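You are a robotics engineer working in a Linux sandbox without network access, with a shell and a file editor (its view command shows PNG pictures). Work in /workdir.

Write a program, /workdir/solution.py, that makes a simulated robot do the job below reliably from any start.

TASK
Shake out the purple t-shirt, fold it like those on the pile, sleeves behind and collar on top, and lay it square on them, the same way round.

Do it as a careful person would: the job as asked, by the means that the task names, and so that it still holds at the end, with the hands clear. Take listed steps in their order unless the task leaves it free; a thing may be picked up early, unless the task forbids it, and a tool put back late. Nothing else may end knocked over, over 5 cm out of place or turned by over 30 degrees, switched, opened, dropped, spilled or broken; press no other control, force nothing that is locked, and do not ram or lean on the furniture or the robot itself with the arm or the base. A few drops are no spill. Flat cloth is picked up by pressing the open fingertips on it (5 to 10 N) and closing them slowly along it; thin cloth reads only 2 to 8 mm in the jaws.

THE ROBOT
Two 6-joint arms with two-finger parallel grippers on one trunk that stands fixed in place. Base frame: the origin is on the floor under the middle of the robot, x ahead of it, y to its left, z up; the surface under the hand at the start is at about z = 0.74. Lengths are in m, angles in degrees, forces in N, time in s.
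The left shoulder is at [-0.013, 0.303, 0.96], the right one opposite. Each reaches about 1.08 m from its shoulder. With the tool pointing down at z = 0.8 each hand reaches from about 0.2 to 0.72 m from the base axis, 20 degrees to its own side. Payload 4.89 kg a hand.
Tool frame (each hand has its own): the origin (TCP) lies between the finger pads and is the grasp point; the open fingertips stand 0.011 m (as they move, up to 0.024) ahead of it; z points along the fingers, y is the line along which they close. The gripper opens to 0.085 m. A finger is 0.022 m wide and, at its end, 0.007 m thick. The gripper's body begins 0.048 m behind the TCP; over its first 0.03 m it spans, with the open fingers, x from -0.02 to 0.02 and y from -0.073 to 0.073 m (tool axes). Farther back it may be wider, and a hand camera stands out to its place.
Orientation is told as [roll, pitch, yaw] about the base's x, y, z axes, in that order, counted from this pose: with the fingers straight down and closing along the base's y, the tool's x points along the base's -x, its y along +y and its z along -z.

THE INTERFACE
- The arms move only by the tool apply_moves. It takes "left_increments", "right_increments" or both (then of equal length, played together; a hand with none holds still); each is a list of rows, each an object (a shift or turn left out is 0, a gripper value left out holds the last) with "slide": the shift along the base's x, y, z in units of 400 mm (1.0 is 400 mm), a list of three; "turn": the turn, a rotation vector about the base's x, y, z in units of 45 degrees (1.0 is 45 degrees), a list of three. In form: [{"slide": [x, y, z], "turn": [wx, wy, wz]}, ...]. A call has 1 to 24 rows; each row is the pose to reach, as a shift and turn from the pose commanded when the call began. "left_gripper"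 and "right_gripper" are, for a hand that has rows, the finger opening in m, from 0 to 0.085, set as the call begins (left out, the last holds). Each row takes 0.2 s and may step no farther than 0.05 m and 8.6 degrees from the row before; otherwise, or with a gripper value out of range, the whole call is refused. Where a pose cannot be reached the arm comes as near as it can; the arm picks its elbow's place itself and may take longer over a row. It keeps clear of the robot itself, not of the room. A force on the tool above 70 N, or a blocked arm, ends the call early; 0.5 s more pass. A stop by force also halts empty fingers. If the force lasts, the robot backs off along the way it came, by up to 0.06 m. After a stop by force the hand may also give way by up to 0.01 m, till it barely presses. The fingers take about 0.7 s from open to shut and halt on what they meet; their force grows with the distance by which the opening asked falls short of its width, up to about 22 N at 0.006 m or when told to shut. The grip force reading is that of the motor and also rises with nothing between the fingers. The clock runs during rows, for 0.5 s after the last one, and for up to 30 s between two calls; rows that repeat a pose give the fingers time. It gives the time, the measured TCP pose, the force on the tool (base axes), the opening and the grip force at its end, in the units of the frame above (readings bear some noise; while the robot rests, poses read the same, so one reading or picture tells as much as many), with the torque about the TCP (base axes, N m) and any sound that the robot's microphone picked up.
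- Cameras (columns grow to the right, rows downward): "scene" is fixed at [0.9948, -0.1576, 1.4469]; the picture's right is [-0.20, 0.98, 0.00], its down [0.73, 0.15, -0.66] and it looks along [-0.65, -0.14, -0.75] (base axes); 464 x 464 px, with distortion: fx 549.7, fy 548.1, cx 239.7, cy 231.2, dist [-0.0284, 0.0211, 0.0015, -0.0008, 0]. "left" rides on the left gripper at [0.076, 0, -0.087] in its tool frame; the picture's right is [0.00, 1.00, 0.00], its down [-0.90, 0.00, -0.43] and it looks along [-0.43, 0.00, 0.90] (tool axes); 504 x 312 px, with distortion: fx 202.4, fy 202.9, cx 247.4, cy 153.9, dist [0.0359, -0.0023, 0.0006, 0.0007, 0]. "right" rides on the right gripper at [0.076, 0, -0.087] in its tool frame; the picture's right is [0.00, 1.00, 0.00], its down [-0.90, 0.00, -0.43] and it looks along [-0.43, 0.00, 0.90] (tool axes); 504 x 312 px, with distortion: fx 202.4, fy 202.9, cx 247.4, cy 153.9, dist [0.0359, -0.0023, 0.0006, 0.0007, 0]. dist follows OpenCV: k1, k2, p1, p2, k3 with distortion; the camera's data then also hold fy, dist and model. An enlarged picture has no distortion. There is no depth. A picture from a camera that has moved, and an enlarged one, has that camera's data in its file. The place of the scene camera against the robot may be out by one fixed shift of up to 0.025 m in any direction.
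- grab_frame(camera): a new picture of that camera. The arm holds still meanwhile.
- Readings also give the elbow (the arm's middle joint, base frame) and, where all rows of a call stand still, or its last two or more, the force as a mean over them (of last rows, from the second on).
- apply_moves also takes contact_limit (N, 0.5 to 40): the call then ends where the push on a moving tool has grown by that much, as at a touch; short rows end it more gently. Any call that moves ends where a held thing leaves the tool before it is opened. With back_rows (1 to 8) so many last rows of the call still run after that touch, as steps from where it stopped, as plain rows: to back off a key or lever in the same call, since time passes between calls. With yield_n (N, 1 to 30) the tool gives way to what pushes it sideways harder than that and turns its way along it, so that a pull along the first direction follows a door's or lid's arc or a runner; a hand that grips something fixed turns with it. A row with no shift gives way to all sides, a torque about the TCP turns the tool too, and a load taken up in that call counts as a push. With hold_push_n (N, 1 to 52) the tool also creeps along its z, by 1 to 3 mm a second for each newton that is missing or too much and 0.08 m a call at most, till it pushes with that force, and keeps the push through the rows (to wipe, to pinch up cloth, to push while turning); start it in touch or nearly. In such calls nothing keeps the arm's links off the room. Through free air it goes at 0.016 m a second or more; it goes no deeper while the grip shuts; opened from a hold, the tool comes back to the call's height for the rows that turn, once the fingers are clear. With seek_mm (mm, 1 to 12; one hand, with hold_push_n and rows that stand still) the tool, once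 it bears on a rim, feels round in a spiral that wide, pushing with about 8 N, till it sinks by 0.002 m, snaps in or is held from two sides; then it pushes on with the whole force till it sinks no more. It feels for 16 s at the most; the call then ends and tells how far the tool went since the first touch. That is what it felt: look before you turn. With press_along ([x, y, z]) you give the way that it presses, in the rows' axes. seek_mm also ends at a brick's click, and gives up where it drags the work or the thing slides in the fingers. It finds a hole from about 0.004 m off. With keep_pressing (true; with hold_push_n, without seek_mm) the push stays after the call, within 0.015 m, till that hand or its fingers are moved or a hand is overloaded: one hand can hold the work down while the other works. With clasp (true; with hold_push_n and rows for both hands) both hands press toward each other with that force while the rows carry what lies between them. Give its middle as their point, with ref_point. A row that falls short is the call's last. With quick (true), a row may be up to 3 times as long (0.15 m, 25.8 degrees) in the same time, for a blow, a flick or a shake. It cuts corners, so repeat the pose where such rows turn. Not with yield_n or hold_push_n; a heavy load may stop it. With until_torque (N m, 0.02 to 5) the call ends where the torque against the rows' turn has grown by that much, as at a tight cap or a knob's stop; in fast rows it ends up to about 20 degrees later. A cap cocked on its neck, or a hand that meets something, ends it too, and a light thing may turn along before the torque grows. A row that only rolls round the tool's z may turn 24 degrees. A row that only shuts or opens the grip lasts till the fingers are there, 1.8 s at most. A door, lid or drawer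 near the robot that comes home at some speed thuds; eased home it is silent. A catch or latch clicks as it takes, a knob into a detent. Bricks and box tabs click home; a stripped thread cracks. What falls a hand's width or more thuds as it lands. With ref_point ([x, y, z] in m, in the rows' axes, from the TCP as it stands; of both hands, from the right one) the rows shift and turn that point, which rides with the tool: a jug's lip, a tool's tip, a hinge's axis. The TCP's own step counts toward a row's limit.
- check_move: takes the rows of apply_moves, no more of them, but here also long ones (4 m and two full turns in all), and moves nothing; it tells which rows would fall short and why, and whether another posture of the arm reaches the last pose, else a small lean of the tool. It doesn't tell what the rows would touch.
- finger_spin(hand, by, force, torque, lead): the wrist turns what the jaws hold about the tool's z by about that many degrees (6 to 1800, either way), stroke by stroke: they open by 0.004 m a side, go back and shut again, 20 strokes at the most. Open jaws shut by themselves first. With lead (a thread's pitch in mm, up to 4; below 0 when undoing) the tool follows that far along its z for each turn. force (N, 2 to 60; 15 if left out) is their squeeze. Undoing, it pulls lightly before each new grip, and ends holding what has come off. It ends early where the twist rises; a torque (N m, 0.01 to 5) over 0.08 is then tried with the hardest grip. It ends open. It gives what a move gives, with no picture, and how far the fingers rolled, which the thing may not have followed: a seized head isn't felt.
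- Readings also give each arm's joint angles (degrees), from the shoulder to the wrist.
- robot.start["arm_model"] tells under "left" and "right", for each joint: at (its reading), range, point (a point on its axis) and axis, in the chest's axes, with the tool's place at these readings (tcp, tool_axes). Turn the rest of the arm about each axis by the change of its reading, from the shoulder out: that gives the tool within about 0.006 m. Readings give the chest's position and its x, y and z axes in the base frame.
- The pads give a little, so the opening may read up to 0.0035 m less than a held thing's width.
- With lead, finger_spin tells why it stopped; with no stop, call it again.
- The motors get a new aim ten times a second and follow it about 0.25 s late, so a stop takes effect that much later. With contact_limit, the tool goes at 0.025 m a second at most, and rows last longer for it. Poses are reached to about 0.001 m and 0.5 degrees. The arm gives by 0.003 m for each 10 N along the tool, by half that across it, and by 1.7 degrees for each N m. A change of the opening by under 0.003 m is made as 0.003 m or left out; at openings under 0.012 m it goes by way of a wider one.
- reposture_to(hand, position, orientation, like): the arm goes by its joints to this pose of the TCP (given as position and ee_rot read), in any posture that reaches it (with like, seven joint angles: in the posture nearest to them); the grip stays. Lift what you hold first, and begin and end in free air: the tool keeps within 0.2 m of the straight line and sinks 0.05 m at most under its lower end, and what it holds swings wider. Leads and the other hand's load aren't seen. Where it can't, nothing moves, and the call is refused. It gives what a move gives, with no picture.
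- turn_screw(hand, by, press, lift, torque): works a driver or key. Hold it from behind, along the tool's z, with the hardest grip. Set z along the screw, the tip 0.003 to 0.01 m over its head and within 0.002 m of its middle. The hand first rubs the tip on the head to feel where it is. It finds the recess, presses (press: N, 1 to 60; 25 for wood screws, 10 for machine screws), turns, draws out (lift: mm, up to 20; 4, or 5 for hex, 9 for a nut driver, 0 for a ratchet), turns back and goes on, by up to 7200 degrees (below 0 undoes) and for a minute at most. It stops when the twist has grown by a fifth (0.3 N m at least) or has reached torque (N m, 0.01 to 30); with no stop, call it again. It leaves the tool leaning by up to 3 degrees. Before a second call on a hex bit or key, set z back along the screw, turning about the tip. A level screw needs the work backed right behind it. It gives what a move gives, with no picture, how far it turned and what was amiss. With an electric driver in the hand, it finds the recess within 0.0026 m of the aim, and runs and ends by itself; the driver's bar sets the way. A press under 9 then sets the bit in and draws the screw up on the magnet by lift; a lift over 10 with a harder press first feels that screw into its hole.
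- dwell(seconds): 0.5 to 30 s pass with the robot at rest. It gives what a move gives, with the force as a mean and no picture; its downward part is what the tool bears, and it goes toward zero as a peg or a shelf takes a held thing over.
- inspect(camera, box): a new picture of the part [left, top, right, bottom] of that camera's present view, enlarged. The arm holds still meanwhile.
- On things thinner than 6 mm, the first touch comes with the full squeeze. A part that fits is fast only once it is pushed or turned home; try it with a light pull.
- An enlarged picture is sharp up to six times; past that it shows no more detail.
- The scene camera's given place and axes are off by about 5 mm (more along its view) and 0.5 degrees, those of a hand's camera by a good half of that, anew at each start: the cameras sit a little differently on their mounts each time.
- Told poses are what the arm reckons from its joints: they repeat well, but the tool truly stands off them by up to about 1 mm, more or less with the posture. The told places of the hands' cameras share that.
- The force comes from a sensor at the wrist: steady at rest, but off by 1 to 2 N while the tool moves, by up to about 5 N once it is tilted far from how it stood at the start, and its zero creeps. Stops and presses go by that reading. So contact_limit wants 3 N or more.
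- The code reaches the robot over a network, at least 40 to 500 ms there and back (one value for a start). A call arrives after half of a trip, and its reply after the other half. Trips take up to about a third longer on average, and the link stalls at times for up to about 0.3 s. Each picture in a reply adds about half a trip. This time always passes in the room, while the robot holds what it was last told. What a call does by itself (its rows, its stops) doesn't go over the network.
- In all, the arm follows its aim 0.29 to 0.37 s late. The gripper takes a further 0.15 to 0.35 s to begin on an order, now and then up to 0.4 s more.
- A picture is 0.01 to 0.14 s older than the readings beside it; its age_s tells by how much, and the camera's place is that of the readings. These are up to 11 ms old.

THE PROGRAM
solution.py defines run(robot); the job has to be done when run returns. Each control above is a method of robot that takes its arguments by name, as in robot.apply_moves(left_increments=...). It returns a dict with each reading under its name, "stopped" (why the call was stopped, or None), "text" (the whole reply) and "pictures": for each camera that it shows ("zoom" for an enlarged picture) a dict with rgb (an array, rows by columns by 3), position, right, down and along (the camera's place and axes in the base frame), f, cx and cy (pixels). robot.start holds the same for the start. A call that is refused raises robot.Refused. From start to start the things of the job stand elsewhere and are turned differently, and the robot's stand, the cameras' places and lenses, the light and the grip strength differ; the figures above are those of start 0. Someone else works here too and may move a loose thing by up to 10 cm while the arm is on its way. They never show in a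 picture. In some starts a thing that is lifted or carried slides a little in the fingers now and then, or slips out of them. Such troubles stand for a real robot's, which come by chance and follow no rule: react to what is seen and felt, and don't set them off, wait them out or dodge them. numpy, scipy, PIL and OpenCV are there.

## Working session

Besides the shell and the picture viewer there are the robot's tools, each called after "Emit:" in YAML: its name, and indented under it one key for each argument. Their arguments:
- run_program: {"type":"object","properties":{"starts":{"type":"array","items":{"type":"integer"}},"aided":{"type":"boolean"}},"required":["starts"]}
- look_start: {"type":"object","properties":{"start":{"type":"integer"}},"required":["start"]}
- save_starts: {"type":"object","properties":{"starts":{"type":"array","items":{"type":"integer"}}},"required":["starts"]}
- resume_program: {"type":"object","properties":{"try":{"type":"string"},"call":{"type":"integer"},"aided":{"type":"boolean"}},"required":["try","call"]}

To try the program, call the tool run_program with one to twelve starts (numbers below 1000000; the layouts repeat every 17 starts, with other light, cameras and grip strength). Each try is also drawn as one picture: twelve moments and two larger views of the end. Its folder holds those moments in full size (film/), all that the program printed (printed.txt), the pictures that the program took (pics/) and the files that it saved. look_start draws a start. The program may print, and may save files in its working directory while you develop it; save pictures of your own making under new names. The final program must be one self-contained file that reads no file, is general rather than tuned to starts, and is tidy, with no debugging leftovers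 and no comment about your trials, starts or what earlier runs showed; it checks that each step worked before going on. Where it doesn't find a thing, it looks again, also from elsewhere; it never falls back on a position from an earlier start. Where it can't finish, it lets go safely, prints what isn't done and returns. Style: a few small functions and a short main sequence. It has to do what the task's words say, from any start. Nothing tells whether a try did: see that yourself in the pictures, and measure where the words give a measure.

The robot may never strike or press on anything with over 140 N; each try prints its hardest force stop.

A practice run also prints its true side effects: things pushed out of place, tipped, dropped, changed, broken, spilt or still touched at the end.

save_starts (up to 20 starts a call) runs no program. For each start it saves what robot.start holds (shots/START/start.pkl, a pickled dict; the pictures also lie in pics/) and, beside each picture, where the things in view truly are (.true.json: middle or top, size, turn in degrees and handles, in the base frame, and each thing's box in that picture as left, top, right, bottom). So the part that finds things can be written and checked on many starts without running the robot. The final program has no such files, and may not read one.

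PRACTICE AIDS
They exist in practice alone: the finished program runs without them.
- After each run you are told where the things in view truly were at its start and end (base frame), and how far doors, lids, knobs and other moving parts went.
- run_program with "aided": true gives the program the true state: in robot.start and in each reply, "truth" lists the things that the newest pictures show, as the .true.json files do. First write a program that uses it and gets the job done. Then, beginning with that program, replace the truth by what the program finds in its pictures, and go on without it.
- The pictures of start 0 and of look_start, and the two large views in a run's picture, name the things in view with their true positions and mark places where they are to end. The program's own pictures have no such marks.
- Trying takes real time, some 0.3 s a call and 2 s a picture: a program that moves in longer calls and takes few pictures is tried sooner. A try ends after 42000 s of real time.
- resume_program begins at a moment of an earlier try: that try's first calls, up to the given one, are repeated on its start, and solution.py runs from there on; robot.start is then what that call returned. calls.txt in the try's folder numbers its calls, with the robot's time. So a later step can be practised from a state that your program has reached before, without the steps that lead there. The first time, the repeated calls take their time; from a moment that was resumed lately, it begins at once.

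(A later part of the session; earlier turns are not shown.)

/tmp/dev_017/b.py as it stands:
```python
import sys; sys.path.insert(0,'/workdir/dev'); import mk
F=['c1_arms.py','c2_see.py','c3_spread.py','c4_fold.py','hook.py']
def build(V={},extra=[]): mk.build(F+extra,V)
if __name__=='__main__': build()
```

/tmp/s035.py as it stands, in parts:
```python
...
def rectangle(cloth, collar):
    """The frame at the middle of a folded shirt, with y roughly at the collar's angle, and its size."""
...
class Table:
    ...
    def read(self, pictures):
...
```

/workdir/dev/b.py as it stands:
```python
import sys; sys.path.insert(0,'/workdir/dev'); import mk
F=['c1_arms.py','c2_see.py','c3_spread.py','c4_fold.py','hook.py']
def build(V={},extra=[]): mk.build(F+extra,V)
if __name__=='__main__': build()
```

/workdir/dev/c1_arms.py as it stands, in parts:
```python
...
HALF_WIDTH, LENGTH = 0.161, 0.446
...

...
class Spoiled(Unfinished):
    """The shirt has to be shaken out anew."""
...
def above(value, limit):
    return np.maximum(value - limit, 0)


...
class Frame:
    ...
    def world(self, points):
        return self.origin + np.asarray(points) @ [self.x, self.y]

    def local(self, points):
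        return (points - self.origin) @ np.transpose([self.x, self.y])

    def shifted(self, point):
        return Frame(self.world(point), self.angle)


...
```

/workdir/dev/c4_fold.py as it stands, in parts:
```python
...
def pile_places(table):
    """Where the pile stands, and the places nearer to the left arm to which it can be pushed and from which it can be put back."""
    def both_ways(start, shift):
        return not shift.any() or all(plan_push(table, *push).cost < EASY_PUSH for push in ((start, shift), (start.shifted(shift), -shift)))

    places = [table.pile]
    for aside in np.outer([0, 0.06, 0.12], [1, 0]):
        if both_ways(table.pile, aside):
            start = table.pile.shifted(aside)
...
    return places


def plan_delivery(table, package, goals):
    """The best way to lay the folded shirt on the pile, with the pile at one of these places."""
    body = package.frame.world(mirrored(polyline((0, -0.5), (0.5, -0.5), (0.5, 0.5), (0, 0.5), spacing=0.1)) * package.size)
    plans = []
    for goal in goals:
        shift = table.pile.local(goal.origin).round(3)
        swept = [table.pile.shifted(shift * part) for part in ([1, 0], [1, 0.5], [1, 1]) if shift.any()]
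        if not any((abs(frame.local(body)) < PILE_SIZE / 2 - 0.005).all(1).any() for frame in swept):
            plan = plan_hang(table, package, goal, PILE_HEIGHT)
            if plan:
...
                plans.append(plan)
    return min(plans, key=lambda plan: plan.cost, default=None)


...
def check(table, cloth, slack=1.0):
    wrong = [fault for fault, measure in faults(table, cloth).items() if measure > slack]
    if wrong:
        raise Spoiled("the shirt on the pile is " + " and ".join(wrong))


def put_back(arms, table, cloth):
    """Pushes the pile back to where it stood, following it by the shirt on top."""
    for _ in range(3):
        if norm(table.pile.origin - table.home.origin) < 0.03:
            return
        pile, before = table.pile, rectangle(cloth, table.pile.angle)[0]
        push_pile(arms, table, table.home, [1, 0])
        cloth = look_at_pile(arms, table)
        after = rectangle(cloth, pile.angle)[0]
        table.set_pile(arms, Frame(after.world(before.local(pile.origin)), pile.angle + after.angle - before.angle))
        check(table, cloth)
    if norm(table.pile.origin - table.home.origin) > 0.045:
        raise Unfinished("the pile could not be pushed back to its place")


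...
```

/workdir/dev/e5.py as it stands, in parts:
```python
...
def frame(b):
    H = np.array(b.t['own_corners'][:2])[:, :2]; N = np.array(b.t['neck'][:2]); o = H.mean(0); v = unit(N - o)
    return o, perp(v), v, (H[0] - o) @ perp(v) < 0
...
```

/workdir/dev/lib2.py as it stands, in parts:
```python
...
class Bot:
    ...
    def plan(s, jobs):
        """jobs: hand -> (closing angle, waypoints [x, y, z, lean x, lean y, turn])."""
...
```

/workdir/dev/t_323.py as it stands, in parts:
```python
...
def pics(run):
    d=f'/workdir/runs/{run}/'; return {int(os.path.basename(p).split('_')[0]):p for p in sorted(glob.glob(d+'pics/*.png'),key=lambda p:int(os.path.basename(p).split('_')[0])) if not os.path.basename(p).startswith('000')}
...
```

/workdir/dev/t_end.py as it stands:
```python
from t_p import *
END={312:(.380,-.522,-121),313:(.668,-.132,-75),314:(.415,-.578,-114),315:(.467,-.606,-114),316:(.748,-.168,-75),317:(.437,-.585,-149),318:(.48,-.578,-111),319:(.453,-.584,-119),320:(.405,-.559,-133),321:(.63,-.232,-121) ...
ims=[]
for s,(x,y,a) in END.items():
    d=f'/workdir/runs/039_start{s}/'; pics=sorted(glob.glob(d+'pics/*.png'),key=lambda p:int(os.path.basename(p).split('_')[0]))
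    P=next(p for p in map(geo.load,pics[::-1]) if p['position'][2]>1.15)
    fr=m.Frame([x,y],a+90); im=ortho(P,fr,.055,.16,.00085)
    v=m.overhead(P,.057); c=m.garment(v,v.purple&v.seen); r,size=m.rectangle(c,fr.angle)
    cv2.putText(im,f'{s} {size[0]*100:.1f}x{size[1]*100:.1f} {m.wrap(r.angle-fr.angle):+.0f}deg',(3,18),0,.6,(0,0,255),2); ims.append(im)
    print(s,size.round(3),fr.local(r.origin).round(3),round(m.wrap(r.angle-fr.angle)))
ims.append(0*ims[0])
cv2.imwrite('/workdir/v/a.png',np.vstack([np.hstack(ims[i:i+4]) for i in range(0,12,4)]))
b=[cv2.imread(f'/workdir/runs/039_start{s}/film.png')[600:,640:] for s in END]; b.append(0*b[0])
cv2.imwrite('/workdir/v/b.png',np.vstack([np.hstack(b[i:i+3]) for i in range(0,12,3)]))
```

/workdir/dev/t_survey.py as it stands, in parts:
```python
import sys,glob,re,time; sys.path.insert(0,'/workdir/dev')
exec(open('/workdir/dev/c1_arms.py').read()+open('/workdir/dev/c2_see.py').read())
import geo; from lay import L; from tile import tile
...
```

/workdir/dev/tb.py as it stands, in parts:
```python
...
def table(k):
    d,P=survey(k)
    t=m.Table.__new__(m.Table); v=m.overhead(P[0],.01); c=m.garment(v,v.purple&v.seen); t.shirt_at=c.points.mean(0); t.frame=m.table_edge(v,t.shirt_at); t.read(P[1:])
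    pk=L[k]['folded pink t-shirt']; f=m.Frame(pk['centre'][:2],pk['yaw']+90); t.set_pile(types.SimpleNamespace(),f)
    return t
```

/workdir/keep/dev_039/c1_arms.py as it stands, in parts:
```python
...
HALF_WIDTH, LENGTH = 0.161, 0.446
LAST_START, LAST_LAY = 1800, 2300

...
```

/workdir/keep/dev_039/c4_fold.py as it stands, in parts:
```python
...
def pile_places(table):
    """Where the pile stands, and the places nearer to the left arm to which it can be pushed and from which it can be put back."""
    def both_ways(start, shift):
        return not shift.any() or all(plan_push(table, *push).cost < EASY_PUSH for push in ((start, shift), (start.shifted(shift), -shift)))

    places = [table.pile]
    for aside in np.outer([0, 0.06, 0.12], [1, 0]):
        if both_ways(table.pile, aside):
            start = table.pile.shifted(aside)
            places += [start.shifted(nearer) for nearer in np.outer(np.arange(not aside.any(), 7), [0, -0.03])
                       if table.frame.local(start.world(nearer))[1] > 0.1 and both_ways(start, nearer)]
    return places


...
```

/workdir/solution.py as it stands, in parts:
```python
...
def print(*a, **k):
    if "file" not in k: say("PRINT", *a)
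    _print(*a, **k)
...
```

```bash
cd /workdir; cp keep/dev_039/c4_fold.py dev/c4_fold.py; python3 - <<'E'
def sub(p,*pairs):
    s=open(p).read()
    for old,new in pairs:
        assert s.count(old)==1,old
        s=s.replace(old,new)
    open(p,'w').write(s)
sub('dev/c1_arms.py',('LAST_START, LAST_LAY = 1800, 2300','LAST_REFOLD, LAST_START, LAST_LAY = 1100, 1800, 2300'))
sub('dev/c4_fold.py',
('''            places += [start.shifted(nearer) for nearer in np.outer(np.arange(not aside.any(), 7), [0, -0.03])
                       if table.frame.local(start.world(nearer))[1] > 0.1 and both_ways(start, nearer)]
''','''            room = above(table.frame.local(start.origin)[1], 0.08) / max(start.y @ table.frame.y, 0.1)
            steps = np.unique(np.minimum(0.03 * np.arange(not aside.any(), 8), room))
            places += [start.shifted(nearer) for nearer in np.outer(steps, [0, -1]) if both_ways(start, nearer)]
'''),
('''                plan.cost += 100 * np.count_nonzero(shift) + 300 * abs(shift).sum()
''','''                overhang = above(0.1, table.frame.local(goal.origin)[1])
                plan.cost += 100 * np.count_nonzero(shift) + 300 * abs(shift).sum() + 2e4 * overhang
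'''),
('''        check(table, cloth)
        if any(lowest_point''','''        check(table, cloth)
        if arms.reading["clock"] < LAST_REFOLD and cloth.area < 0.958 * rectangle(cloth, table.pile.angle)[1].prod():
            raise Spoiled("the shirt on the pile is barely square, and there is time to do better")
        if any(lowest_point'''))
E
python3 dev/b.py; export OMP_NUM_THREADS=1; (cd dev; timeout 280 python3 t_323.py 184 320 712 > /tmp/a.txt 2>&1 & timeout 280 python3 mock2.py 0 > /tmp/b.txt 2>&1; wait); grep -v None /tmp/a.txt | tr -d "'" | sed -E 's/\(0\.(1|0[5-9])[0-9]*\) //g; s/x //g'; cat /tmp/b.txt | tr -d "'"
```

```text
[]
table [ 0.576 -0.205] -45.41184157130611 pile [ 0.449 -0.656] -63 [-0.407  0.233] [0.178 0.211] goals [(0.0, 0.0), (-0.0, -0.03), (-0.0, -0.06), (-0.0, -0.09), (-0.0, -0.12), (0.0, -0.15), (-0.0, -0.16), (0.06, 0.0), (0.06, -0.03), (0.06, -0.06), (0.06, -0.09), (0.06, -0.12), (0.06, -0.15), (0.06, -0.18), (0.12, -0.0), (0.12, -0.03), (0.12, -0.06), (0.12, -0.09), (0.12, -0.12), (0.12, -0.15), (0.12, -0.18), (0.12, -0.2)]

== 184 [-0.16  0.25] -94 [0.175 0.207]

 stop [-0.01  0.12] 100 52 [{r: 0.0, l: 0.0}] -> (0.038) (0.028) (0.034) 258 
 stop [0.05 0.14] 110 64 [{r: 0.0, l: 0.0}] -> (0.035) (0.025) (0.032) 256 (0.034) 241 173 
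 stop [0.05 0.14] 120 70 [{r: 0.0, l: 0.0}] -> (0.035) (0.025) (0.032) 303 (0.033) 281 215 
 stop [-0.06  0.12] 90 48 [{r: 0.0, l: 0.0}] -> (0.036) (0.026) (0.036) 256 
 stop [0.04 0.15] 130 100 [{r: 0.0, l: 0.0}] -> 
 stop [-0.07  0.14] 80 43 [{r: 0.0, l: 0.0}] -> (0.035) (0.025) (0.033) 260 
 651.4759406066951

== 320 [0.04 0.23] 89 [0.16 0.21]

 stop [-0.07  0.14] -80 32 [{l: 0.0, r: 0.0}] -> 
 stop [-0.01  0.12] 100 1070 [{l: 0.009, r: 0.001}] -> (0.039) (0.029) (0.035) 261 
 stop [0.02 0.16] -70 59 [{l: 0.0, r: 0.0}] -> (0.038) (0.038) (0.038) (0.038) (0.038) (0.038) (0.038) 
 stop [0.05 0.14] 120 415 [{l: 0.001, r: 0.001}] -> (0.036) (0.026) (0.033) 337 (0.034) 313 245 
 stop [-0.08  0.15] -90 30 [{l: 0.0, r: 0.0}] -> 
 stop [0.04 0.17] -60 103 [{l: 0.0, r: 0.0}] -> (0.036) (0.036) (0.036) (0.036) (0.036) (0.036) (0.036) 
 stop [0.04 0.15] 130 409 [{l: 0.001, r: 0.0}] -> 
 stop [-0.06  0.12] -100 31 [{l: 0.0, r: 0.0}] -> 
 stop [0.02 0.18] -50 148 [{l: 0.001, r: 0.001}] -> (0.037) (0.027) (0.034) 618 (0.036) 606 515 
 1074.4431457218623

== 712 [0.04 0.22] 87 [0.169 0.204]

 stop [-0.07  0.14] -80 26 [{l: 0.0, r: 0.0}] -> 
 stop [0.02 0.16] -70 42 [{l: 0.0, r: 0.0}] -> (0.037) (0.037) (0.037) (0.037) (0.037) (0.037) (0.037) 
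 stop [0.05 0.14] 120 415 [{l: 0.0, r: 0.0}] -> (0.035) (0.025) (0.032) 308 (0.033) 289 232 
 stop [-0.08  0.15] -90 21 [{l: 0.0, r: 0.0}] -> 
 stop [0.04 0.17] -60 89 [{l: 0.0, r: 0.0}] -> (0.035) (0.025) (0.032) (0.02) (0.033) (0.02) (0.02) 
 stop [0.04 0.15] 130 390 [{l: 0.002, r: 0.0}] -> 
 stop [-0.06  0.12] -100 22 [{l: 0.0, r: 0.0}] -> 
 stop [0.02 0.18] -50 119 [{l: 0.0, r: 0.0}] -> (0.035) (0.025) (0.033) 675 (0.035) 672 581 
 1050.2754115655332
0 lay 90 [-0.27  0.25] side (rl, 207) side (r, 6) side (r, 3) half (lr, 141, -20>40) placed (lr, 1265, -150, [37, 44]) placed (lr, 276, -135, [40, 10]) clock 306.2
```

```bash
cd /workdir; cat dev/c1_arms.py dev/c2_see.py dev/c3_spread.py dev/c4_fold.py > keep/final_040_long.py; mkdir -p keep/dev_040; cp dev/c[1-4]_*.py keep/dev_040/
sed 's/^LAST_REFOLD, LAST_START, LAST_LAY = 1100, 1800, 2300/LAST_REFOLD, LAST_START, LAST_LAY = 1100, 1250, 1480/' keep/final_040_long.py > solution.py; python3 -m py_compile solution.py && diff solution.py keep/final_040_long.py; diff keep/final_039.py keep/final_040_long.py; grep -c VARIANTS solution.py
```

```text
28c28
< LAST_REFOLD, LAST_START, LAST_LAY = 1100, 1250, 1480
---
> LAST_REFOLD, LAST_START, LAST_LAY = 1100, 1800, 2300
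28c28
< LAST_START, LAST_LAY = 1800, 2300
---
> LAST_REFOLD, LAST_START, LAST_LAY = 1100, 1800, 2300
1069,1070c1069,1071
<             places += [start.shifted(nearer) for nearer in np.outer(np.arange(not aside.any(), 7), [0, -0.03])
<                        if table.frame.local(start.world(nearer))[1] > 0.1 and both_ways(start, nearer)]
---
>             room = above(table.frame.local(start.origin)[1], 0.08) / max(start.y @ table.frame.y, 0.1)
>             steps = np.unique(np.minimum(0.03 * np.arange(not aside.any(), 8), room))
>             places += [start.shifted(nearer) for nearer in np.outer(steps, [0, -1]) if both_ways(start, nearer)]
1084c1085,1086
<                 plan.cost += 100 * np.count_nonzero(shift) + 300 * abs(shift).sum()
---
>                 overhang = above(0.1, table.frame.local(goal.origin)[1])
>                 plan.cost += 100 * np.count_nonzero(shift) + 300 * abs(shift).sum() + 2e4 * overhang
1204a1207,1208
>         if arms.reading["clock"] < LAST_REFOLD and cloth.area < 0.958 * rectangle(cloth, table.pile.angle)[1].prod():
>             raise Spoiled("the shirt on the pile is barely square, and there is time to do better")
0
```

Emit:
run_program:
  starts: [340,341,342,343,344,345,346,347,348,349]
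  aided: false

```text
start 340: the program ran to its end; ended at 532 s after 188 calls; force stops 0; side effects: none; picture: runs/040_start340/film.png
truly, at the start (base frame, m): purple t-shirt middle [0.731, -0.352, 0.775], its own corners (two of the hem, then the upper outer ends) [[0.767, -0.326, 0.741], [0.746, -0.375, 0.742], [0.656, -0.44, 0.741], [0.718, -0.283, 0.741]], the middle of its top edge [0.71, -0.372, 0.796], 18% lying open; folded pink t-shirt middle [0.453, -0.656, 0.771], turned -153.0 degrees; folded yellow t-shirt middle [0.45, -0.659, 0.75], turned -154.0 degrees
truly, at the end (base frame, m): purple t-shirt middle [0.439, -0.622, 0.799], its own corners (two of the hem, then the upper outer ends) [[0.481, -0.685, 0.783], [0.384, -0.696, 0.786], [0.401, -0.665, 0.812], [0.461, -0.647, 0.802]], the middle of its top edge [0.47, -0.745, 0.783], 26% lying open; folded pink t-shirt middle [0.445, -0.637, 0.771], turned -164.0 degrees; folded yellow t-shirt middle [0.445, -0.636, 0.75], turned -165.0 degrees

start 341: the program ran to its end; ended at 478 s after 173 calls; force stops 0; side effects: none; picture: runs/040_start341/film.png
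truly, at the start (base frame, m): purple t-shirt middle [0.669, 0.165, 0.772], its own corners (two of the hem, then the upper outer ends) [[0.59, 0.159, 0.741], [0.662, 0.168, 0.741], [0.718, 0.066, 0.741], [0.614, 0.241, 0.741]], the middle of its top edge [0.753, 0.141, 0.745], 20% lying open; washing tub middle [0.624, 0.552, 0.782], turned -97.0 degrees; folded pink t-shirt middle [0.685, -0.235, 0.771], turned -121.0 degrees; folded yellow t-shirt middle [0.682, -0.236, 0.75], turned -122.0 degrees
truly, at the end (base frame, m): purple t-shirt middle [0.674, -0.234, 0.796], its own corners (two of the hem, then the upper outer ends) [[0.768, -0.267, 0.792], [0.73, -0.3, 0.787], [0.666, -0.276, 0.792], [0.704, -0.231, 0.786]], the middle of its top edge [0.77, -0.297, 0.783], 27% lying open; washing tub middle [0.624, 0.552, 0.782], turned -97.0 degrees; folded pink t-shirt middle [0.685, -0.235, 0.771], turned -121.0 degrees; folded yellow t-shirt middle [0.682, -0.236, 0.75], turned -122.0 degrees

start 342: the program ran to its end; ended at 738 s after 252 calls; force stops 0; side effects: none; picture: runs/040_start342/film.png
truly, at the start (base frame, m): purple t-shirt middle [0.678, -0.335, 0.775], its own corners (two of the hem, then the upper outer ends) [[0.642, -0.361, 0.741], [0.663, -0.312, 0.742], [0.752, -0.247, 0.741], [0.69, -0.404, 0.741]], the middle of its top edge [0.699, -0.315, 0.796], 19% lying open; folded pink t-shirt middle [0.417, -0.608, 0.771], turned -134.0 degrees; folded yellow t-shirt middle [0.417, -0.613, 0.75], turned -135.0 degrees
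truly, at the end (base frame, m): purple t-shirt middle [0.411, -0.6, 0.796], its own corners (two of the hem, then the upper outer ends) [[0.522, -0.632, 0.785], [0.449, -0.708, 0.787], [0.464, -0.619, 0.792], [0.404, -0.621, 0.79]], the middle of its top edge [0.485, -0.668, 0.783], 26% lying open; folded pink t-shirt middle [0.419, -0.611, 0.771], turned -128.0 degrees; folded yellow t-shirt middle [0.425, -0.613, 0.75], turned -129.0 degrees

start 343: the program ran to its end; ended at 489 s after 168 calls; force stops 0; side effects: none; picture: runs/040_start343/film.png
truly, at the start (base frame, m): purple t-shirt middle [0.716, 0.218, 0.775], its own corners (two of the hem, then the upper outer ends) [[0.723, 0.262, 0.741], [0.743, 0.212, 0.742], [0.726, 0.102, 0.741], [0.658, 0.258, 0.741]], the middle of its top edge [0.715, 0.188, 0.796], 18% lying open; folded pink t-shirt middle [0.706, -0.168, 0.771], turned -120.0 degrees; folded yellow t-shirt middle [0.704, -0.168, 0.75], turned -121.0 degrees; washing tub middle [0.711, 0.566, 0.782], turned -110.0 degrees
truly, at the end (base frame, m): purple t-shirt middle [0.704, -0.157, 0.797], its own corners (two of the hem, then the upper outer ends) [[0.817, -0.181, 0.783], [0.73, -0.238, 0.783], [0.744, -0.144, 0.797], [0.686, -0.205, 0.801]], the middle of its top edge [0.785, -0.235, 0.783], 26% lying open; washing tub middle [0.711, 0.566, 0.782], turned -110.0 degrees

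start 344: the program ran to its end; ended at 1243 s after 471 calls; force stops 0; side effects: none; picture: runs/040_start344/film.png
truly, at the start (base frame, m): purple t-shirt middle [0.696, -0.387, 0.775], its own corners (two of the hem, then the upper outer ends) [[0.732, -0.361, 0.741], [0.71, -0.411, 0.742], [0.621, -0.476, 0.741], [0.683, -0.318, 0.741]], the middle of its top edge [0.675, -0.408, 0.796], 18% lying open; folded pink t-shirt middle [0.442, -0.67, 0.771], turned -123.0 degrees; folded yellow t-shirt middle [0.447, -0.672, 0.75], turned -124.0 degrees
truly, at the end (base frame, m): purple t-shirt middle [0.448, -0.663, 0.796], its own corners (two of the hem, then the upper outer ends) [[0.558, -0.692, 0.791], [0.483, -0.782, 0.786], [0.502, -0.665, 0.799], [0.466, -0.666, 0.786]], the middle of its top edge [0.551, -0.706, 0.79], 27% lying open; folded pink t-shirt middle [0.452, -0.671, 0.771], turned -123.0 degrees; folded yellow t-shirt middle [0.459, -0.669, 0.75], turned -123.0 degrees
Starting over: the shirt on the pile is off the pile's edges

start 345: the program ran to its end; ended at 427 s after 135 calls; force stops 0; side effects: none; picture: runs/040_start345/film.png
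truly, at the start (base frame, m): purple t-shirt middle [0.616, 0.168, 0.775], its own corners (two of the hem, then the upper outer ends) [[0.623, 0.212, 0.741], [0.643, 0.162, 0.742], [0.625, 0.052, 0.741], [0.558, 0.208, 0.741]], the middle of its top edge [0.615, 0.138, 0.796], 18% lying open; washing tub middle [0.602, 0.562, 0.782], turned -78.0 degrees; folded pink t-shirt middle [0.585, -0.242, 0.771], turned -71.0 degrees; folded yellow t-shirt middle [0.589, -0.245, 0.75], turned -72.0 degrees; gingham towel middle [0.951, 0.504, 0.761], its own corners [[0.94, 0.53, 0.741], [1.022, 0.379, 0.746], [0.883, 0.4, 0.741], [0.913, 0.668, 0.743]], 21% lying open
truly, at the end (base frame, m): purple t-shirt middle [0.582, -0.241, 0.796], its own corners (two of the hem, then the upper outer ends) [[0.656, -0.204, 0.793], [0.684, -0.246, 0.785], [0.62, -0.256, 0.79], [0.592, -0.179, 0.798]], the middle of its top edge [0.692, -0.216, 0.783], 26% lying open; washing tub middle [0.602, 0.562, 0.782], turned -78.0 degrees; folded pink t-shirt middle [0.585, -0.243, 0.771], turned -71.0 degrees; folded yellow t-shirt middle [0.589, -0.245, 0.75], turned -72.0 degrees

start 346: the program ran to its end; ended at 417 s after 157 calls; force stops 0; side effects: none; picture: runs/040_start346/film.png
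truly, at the start (base frame, m): purple t-shirt middle [0.696, -0.25, 0.772], its own corners (two of the hem, then the upper outer ends) [[0.636, -0.199, 0.741], [0.693, -0.243, 0.741], [0.661, -0.354, 0.741], [0.711, -0.158, 0.741]], the middle of its top edge [0.739, -0.327, 0.745], 20% lying open; folded pink t-shirt middle [0.38, -0.522, 0.771], turned -121.0 degrees; folded yellow t-shirt middle [0.384, -0.524, 0.75], turned -122.0 degrees
truly, at the end (base frame, m): purple t-shirt middle [0.351, -0.508, 0.798], its own corners (two of the hem, then the upper outer ends) [[0.436, -0.516, 0.786], [0.374, -0.589, 0.784], [0.388, -0.567, 0.784], [0.363, -0.513, 0.8]], the middle of its top edge [0.46, -0.566, 0.783], 27% lying open; folded pink t-shirt middle [0.38, -0.522, 0.771], turned -121.0 degrees; folded yellow t-shirt middle [0.384, -0.524, 0.75], turned -122.0 degrees

start 347: the program ran to its end; ended at 414 s after 151 calls; force stops 0; side effects: none; picture: runs/040_start347/film.png
truly, at the start (base frame, m): purple t-shirt middle [0.666, 0.242, 0.775], its own corners (two of the hem, then the upper outer ends) [[0.659, 0.198, 0.741], [0.639, 0.248, 0.742], [0.657, 0.357, 0.741], [0.724, 0.202, 0.741]], the middle of its top edge [0.667, 0.271, 0.796], 19% lying open; folded pink t-shirt middle [0.668, -0.132, 0.771], turned -75.0 degrees; folded yellow t-shirt middle [0.673, -0.131, 0.75], turned -76.0 degrees; washing tub middle [0.638, 0.634, 0.782], turned -99.0 degrees
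truly, at the end (base frame, m): purple t-shirt middle [0.651, -0.138, 0.799], its own corners (two of the hem, then the upper outer ends) [[0.747, -0.087, 0.784], [0.721, -0.183, 0.783], [0.657, -0.112, 0.808], [0.657, -0.117, 0.792]], the middle of its top edge [0.759, -0.112, 0.783], 24% lying open; washing tub middle [0.638, 0.634, 0.782], turned -99.0 degrees

start 348: the program ran to its end; ended at 1304 s after 498 calls; force stops 0; side effects: none; picture: runs/040_start348/film.png
truly, at the start (base frame, m): purple t-shirt middle [0.677, -0.331, 0.772], its own corners (two of the hem, then the upper outer ends) [[0.738, -0.382, 0.741], [0.68, -0.338, 0.741], [0.713, -0.227, 0.741], [0.663, -0.423, 0.741]], the middle of its top edge [0.635, -0.254, 0.745], 20% lying open; folded pink t-shirt middle [0.412, -0.58, 0.771], turned -113.0 degrees; folded yellow t-shirt middle [0.412, -0.586, 0.75], turned -114.0 degrees
truly, at the end (base frame, m): purple t-shirt middle [0.412, -0.596, 0.795], its own corners (two of the hem, then the upper outer ends) [[0.561, -0.565, 0.78], [0.448, -0.672, 0.785], [0.423, -0.611, 0.786], [0.446, -0.591, 0.802]], the middle of its top edge [0.521, -0.642, 0.778], 28% lying open; folded pink t-shirt middle [0.412, -0.589, 0.771], turned -115.0 degrees; folded yellow t-shirt middle [0.412, -0.592, 0.75], turned -113.0 degrees
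Starting over: the shirt could not be folded in half
Starting over: the shirt on the pile is off the pile's edges

start 349: the program ran to its end; ended at 400 s after 141 calls; force stops 0; side effects: none; picture: runs/040_start349/film.png
truly, at the start (base frame, m): purple t-shirt middle [0.677, -0.331, 0.772], its own corners (two of the hem, then the upper outer ends) [[0.738, -0.382, 0.741], [0.68, -0.338, 0.741], [0.713, -0.227, 0.741], [0.663, -0.423, 0.741]], the middle of its top edge [0.635, -0.254, 0.745], 20% lying open; folded pink t-shirt middle [0.452, -0.6, 0.771], turned -121.0 degrees; folded yellow t-shirt middle [0.456, -0.602, 0.75], turned -122.0 degrees; washing tub middle [0.956, -0.029, 0.782], turned -149.0 degrees
truly, at the end (base frame, m): purple t-shirt middle [0.451, -0.597, 0.795], its own corners (two of the hem, then the upper outer ends) [[0.549, -0.596, 0.784], [0.469, -0.689, 0.783], [0.498, -0.586, 0.801], [0.489, -0.653, 0.802]], the middle of its top edge [0.557, -0.665, 0.783], 29% lying open; folded pink t-shirt middle [0.465, -0.604, 0.771], turned -118.0 degrees; folded yellow t-shirt middle [0.468, -0.606, 0.75], turned -119.0 degrees
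```

```bash
cd /workdir; python3 - <<'E'
s=open('dev/t_end.py').read()
import re
s=re.sub(r'END=\{.*\}','END={340:(.445,-.637,-164),341:(.685,-.235,-121),342:(.419,-.611,-128),343:(.706,-.168,-120),344:(.452,-.671,-123),345:(.585,-.243,-71),346:(.38,-.522,-121),347:(.668,-.132,-75),348:(.412,-.589,-115),349:(.465,-.604,-118)}',s).replace('039_start','040_start').replace('ims.append(0*ims[0])','ims+=[0*ims[0]]*2').replace('b.append(0*b[0])','b+=[0*b[0]]*2')
open('dev/t_end40.py','w').write(s)
E
cd dev; export OMP_NUM_THREADS=1; (python3 t_end40.py > /tmp/a.txt 2>&1 & python3 t_meas.py $(cd ../runs; ls -d 040_start*) > /tmp/b.txt 2>&1; wait); cat /tmp/a.txt; tr -d "'" < /tmp/b.txt; cd ..; for d in runs/040_start*; do echo "== $d: $(tr '\n' '|' < $d/printed.txt)"; done; cut -d' ' -f4- runs/040_start*/calls.txt | sort | uniq -c | sort -rn | head -20
```

```text
340 [0.166 0.218] [-0.002 -0.003] -3
341 [0.179 0.212] [-0.006 -0.007] -3
342 [0.18  0.207] [-0.002 -0.012] -4
343 [0.175 0.206] [ 0.003 -0.   ] -11
344 [0.185 0.211] [ 0.005 -0.007] -2
345 [0.17  0.213] [-0.001 -0.   ] -1
346 [0.176 0.218] [-0.007 -0.024] -1
347 [0.162 0.205] [-0.005 -0.009] -2
348 [0.184 0.209] [-0.008  0.006] -5
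349 [0.182 0.223] [-0.001 -0.011] 0
340 209 size[-0.8  1.1] full[0.4 2.8] over[0.7 1.9] own[0.8 0.9] peak0.8 ptp1.5 fill0.981 emb1.5 {size: 0.63, edges: 0.42, askew: 0.38, ragged: 0.59, middle: 0.7}
341 202 size[0.2 0.3] full[1.3 1.6] over[1.7 0.9] own[0.6 1.2] peak0.9 ptp2.1 fill0.971 emb-0.3 {size: 0.16, edges: 0.48, askew: 0.5, ragged: 0.72, middle: 0.74}
342 278 size[ 0.4 -0.3] full[1.1 0.7] over[0.6 0.5] own[0.4 0.9] peak0.4 ptp1.1 fill0.985 emb0.2 {size: 0.4, edges: 0.3, askew: 0.25, ragged: 0.55, middle: 0.79}
343 201 size[-0.3 -0.3] full[0.3 1.2] over[0.2 0.9] own[0.4 1.1] peak0.4 ptp0.8 fill0.984 emb0.9 {size: 0.4, edges: 0.47, askew: 0.0, ragged: 0.7, middle: 0.69}
344 219 size[1.5 2.6] full[2.6 4. ] over[1.9 3.3] own[0.6 1. ] peak0.8 ptp2.3 fill0.960 emb-2.0 {size: 0.89, edges: 1.1, askew: 0.25, ragged: 0.63, middle: 0.9}
344 503 size[0.9 0.3] full[2.1 2.1] over[1.5 2. ] own[0.8 1.4] peak1.0 ptp2.1 fill0.957 emb1.2 {size: 0.13, edges: 0.22, askew: 0.25, ragged: 0.88, middle: 0.74}
345 162 size[-0.7  0.1] full[0.3 1. ] over[0.4 1.3] own[0.5 0.7] peak0.7 ptp1.2 fill0.992 emb-0.1 {size: 0.58, edges: 0.4, askew: 0.25, ragged: 0.41, middle: 0.79}
346 184 size[-0.2  0.7] full[0.8 1.9] over[1.1 2.2] own[0.7 0.8] peak0.9 ptp2.3 fill0.976 emb1.6 {size: 0.34, edges: 0.68, askew: 0.0, ragged: 0.49, middle: 0.77}
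347 178 size[-1.5 -0.4] full[-0.9  0.6] over[-0.   0.8] own[0.2 0.7] peak0.2 ptp0.7 fill0.997 emb0.6 {size: 0.9, edges: 0.64, askew: 0.25, ragged: 0.45, middle: 0.83}
348 309 size[-0.6  1.8] full[0.2 3.6] over[0.7 3.3] own[0.6 0.9] peak0.5 ptp2.1 fill0.990 emb0.1 {size: 0.52, edges: 1.08, askew: 0.12, ragged: 0.57, middle: 0.75}
348 528 size[0.7 0.2] full[1.9 2.4] over[2.  2.8] own[0.7 0.8] peak0.8 ptp2.1 fill0.961 emb0.3 {size: 0.18, edges: 0.67, askew: 0.75, ragged: 0.55, middle: 0.84}
349 155 size[0.9 1.5] full[2.  2.9] over[1.2 1.6] own[0.6 0.9] peak0.7 ptp1.9 fill0.972 emb0.2 {size: 0.41, edges: 0.29, askew: 0.12, ragged: 0.58, middle: 0.71}
== runs/040_start340: 
== runs/040_start341: 
== runs/040_start342: 
== runs/040_start343: 
== runs/040_start344: Starting over: the shirt on the pile is off the pile's edges|
== runs/040_start345: 
== runs/040_start346: 
== runs/040_start347: 
== runs/040_start348: Starting over: the shirt could not be folded in half|Starting over: the shirt on the pile is off the pile's edges|
== runs/040_start349: 
   2048 apply_moves
    286 grab_frame
```

View /workdir/v/a.png

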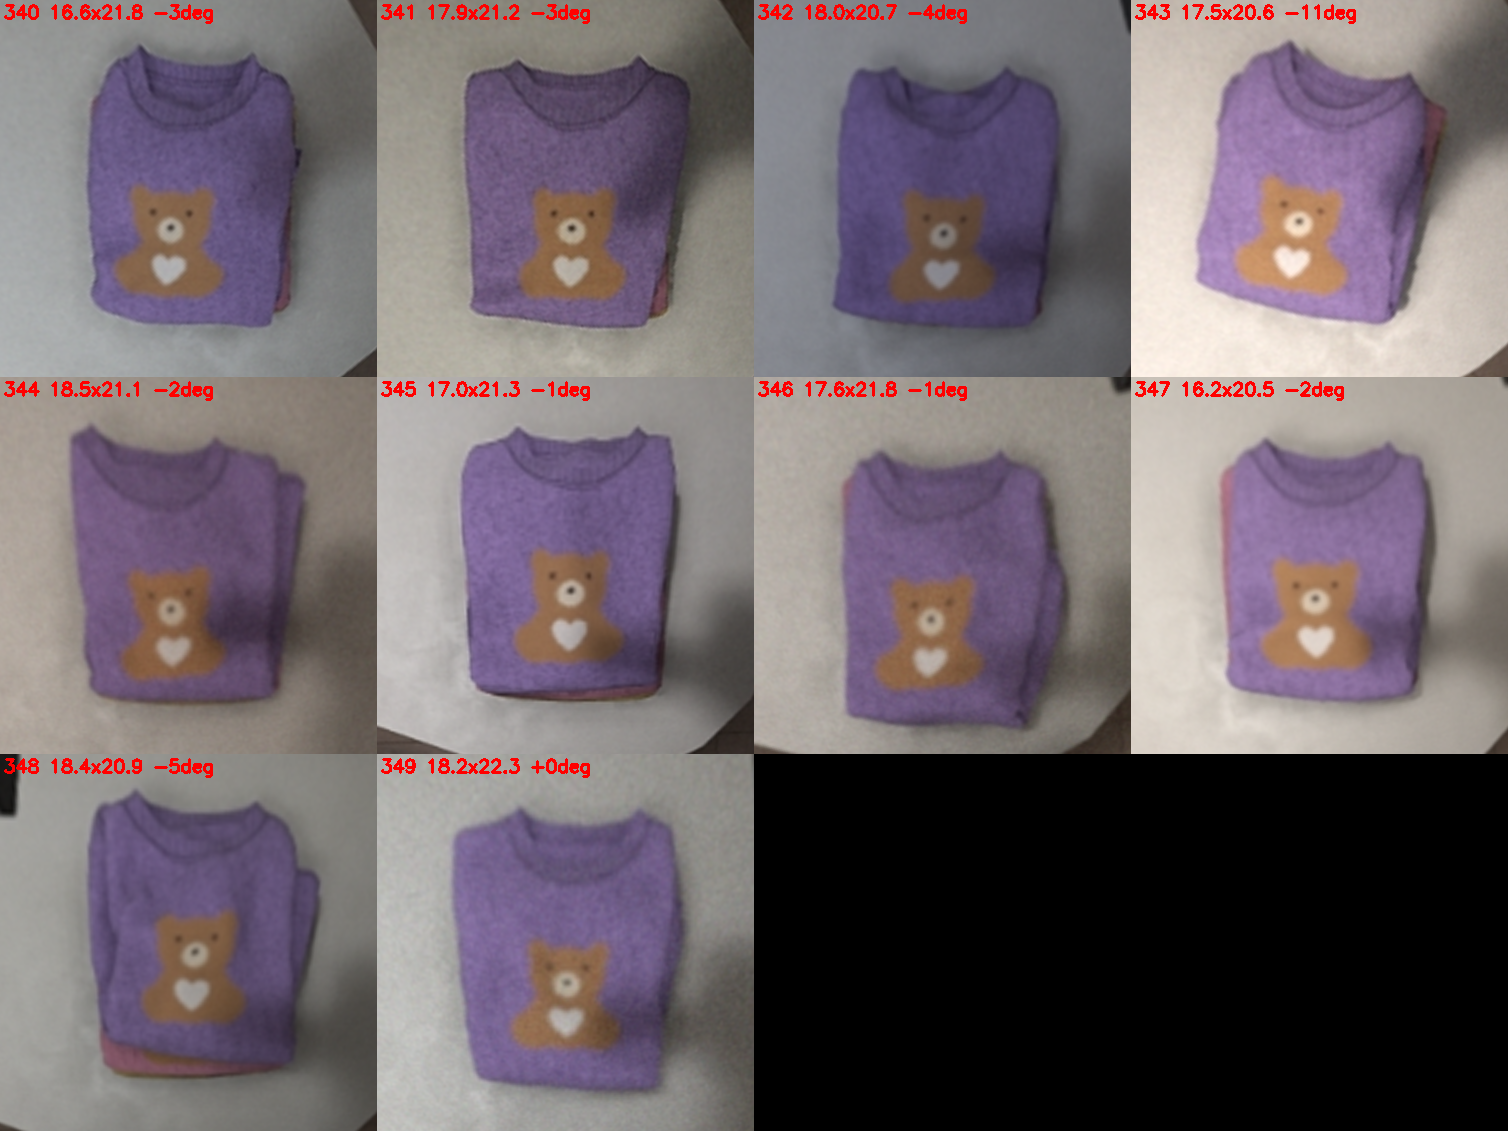

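View /workdir/v/b.png

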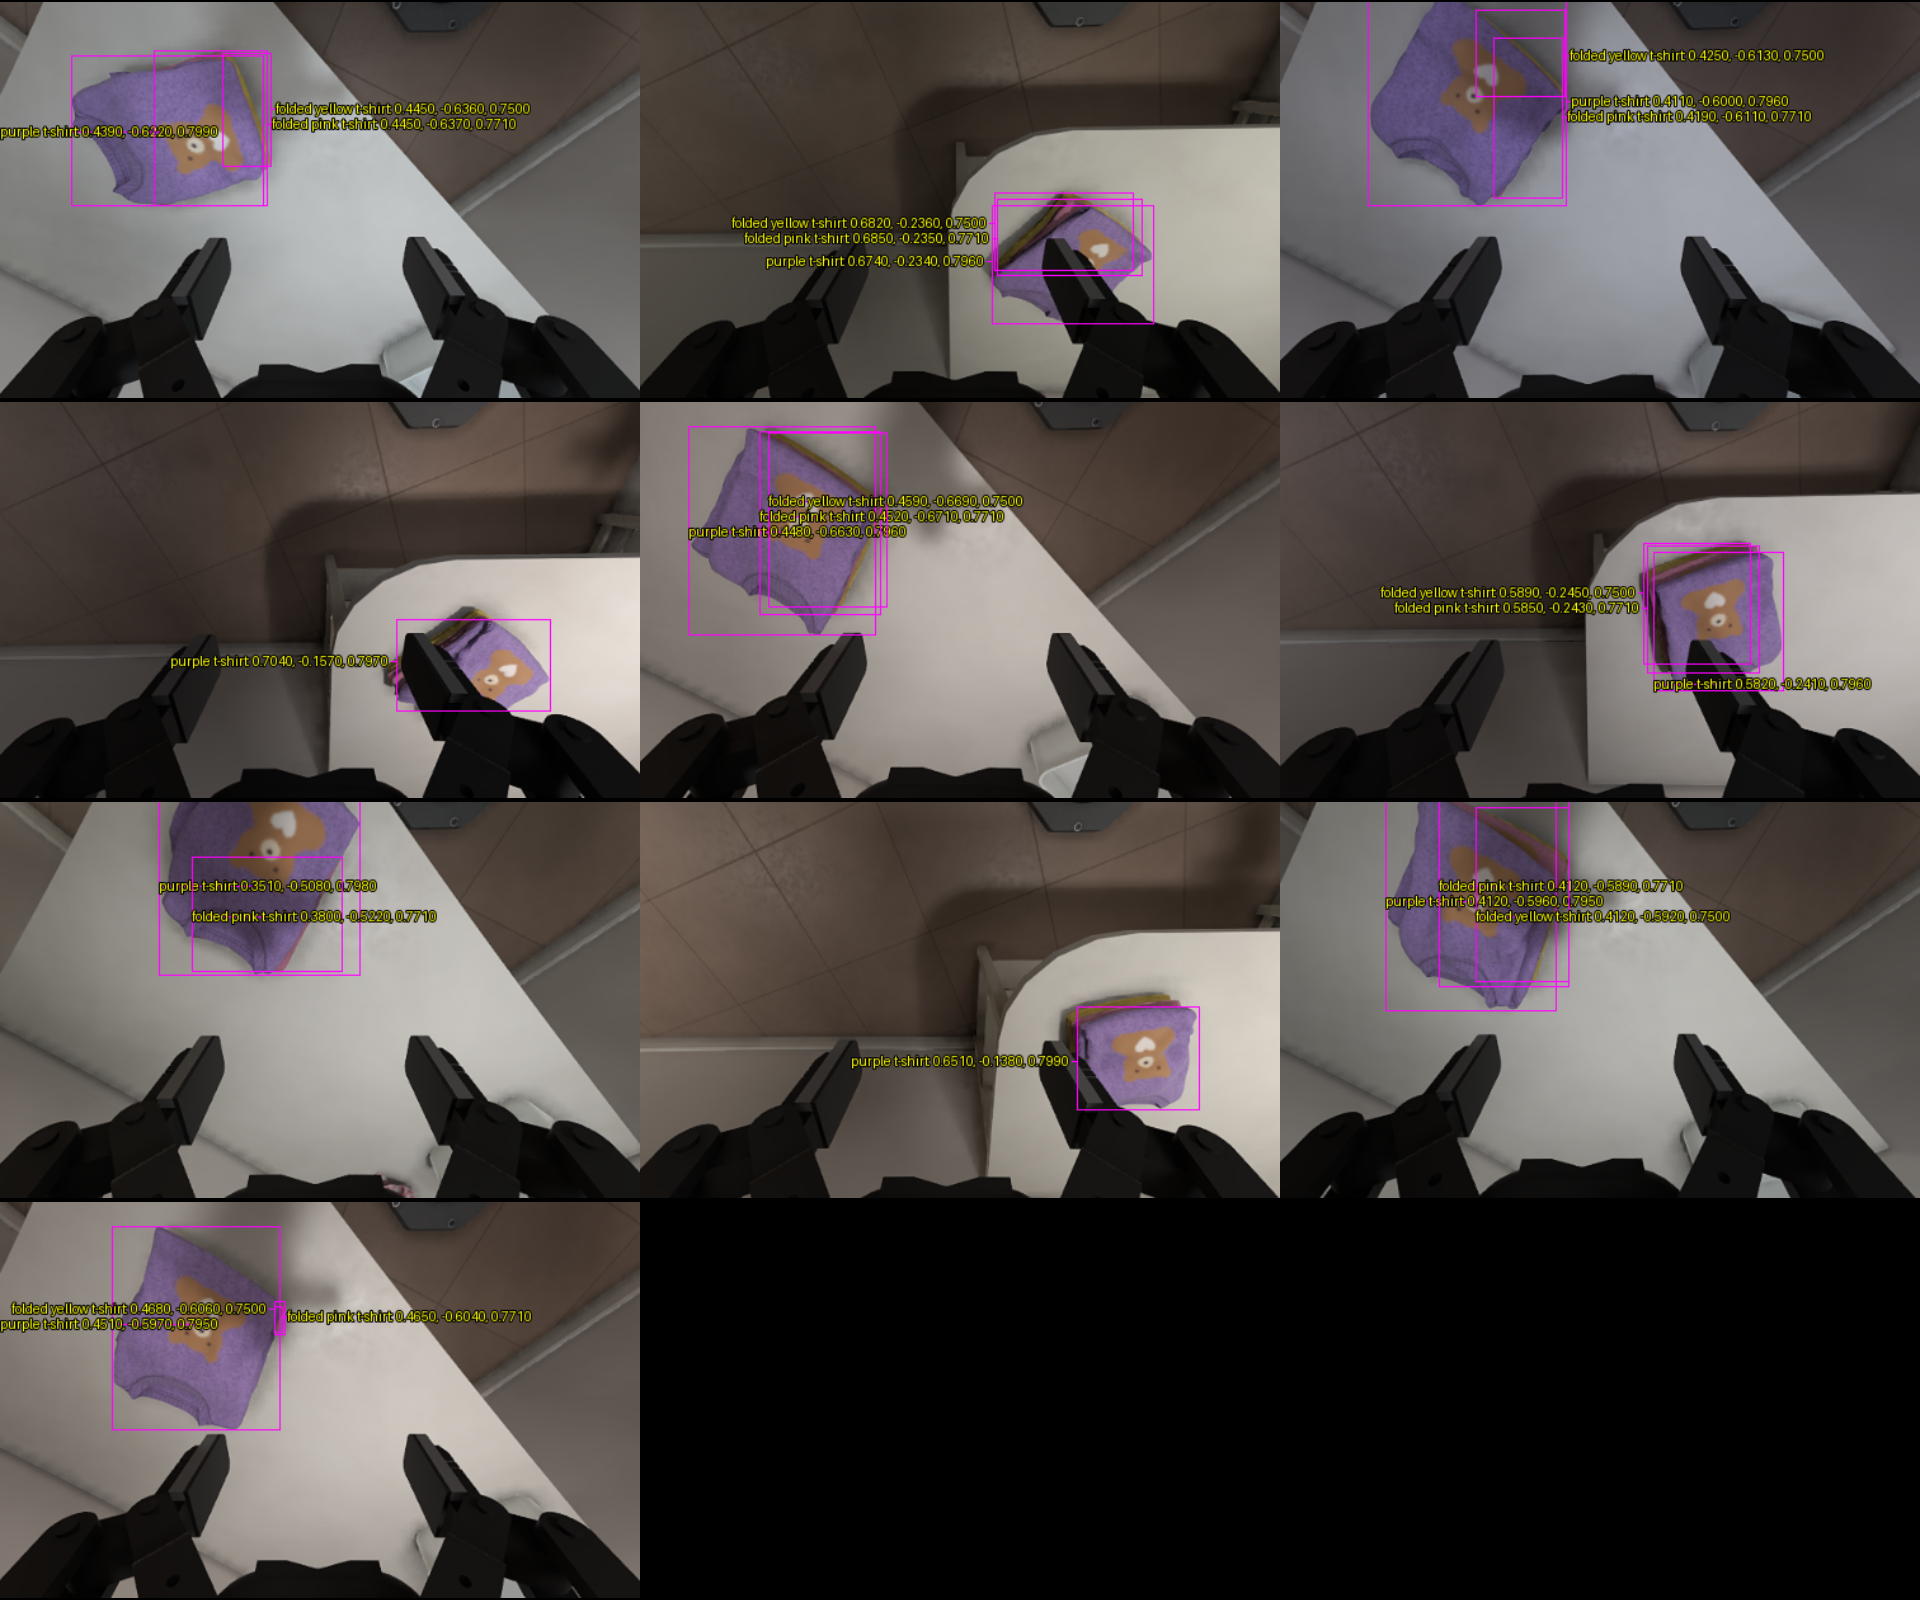

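```bash
cd /workdir; cat > dev/t_all.py <<'E'
from t_323 import *
ims=[]
for run,lo,hi in (('040_start348',100,312),('040_start344',185,222)):
    for k,p in pics(run).items():
        if lo<=k<=hi:
            im=cv2.resize(cv2.imread(p),(315,195)); cv2.putText(im,f'{run[-3:]} {k}',(3,16),0,.55,(0,0,255),2); ims.append(im)
cv2.imwrite('/workdir/v/a.png',np.vstack([np.hstack((ims+[0*ims[0]]*6)[i:i+6]) for i in range(0,len(ims),6)]))
E
(cd dev; python3 t_all.py); cp solution.py keep/final_040_short.py; cp keep/final_040_long.py solution.py; python3 -m py_compile solution.py && python3 -c "import solution; print(callable(solution.run))"; diff solution.py runs/040_start340/solution.py; grep -n "open(\|VARIANTS\|truth\|imwrite\|pickle" solution.py
```

```text
True
28c28
< LAST_REFOLD, LAST_START, LAST_LAY = 1100, 1800, 2300
---
> LAST_REFOLD, LAST_START, LAST_LAY = 1100, 1250, 1480
```

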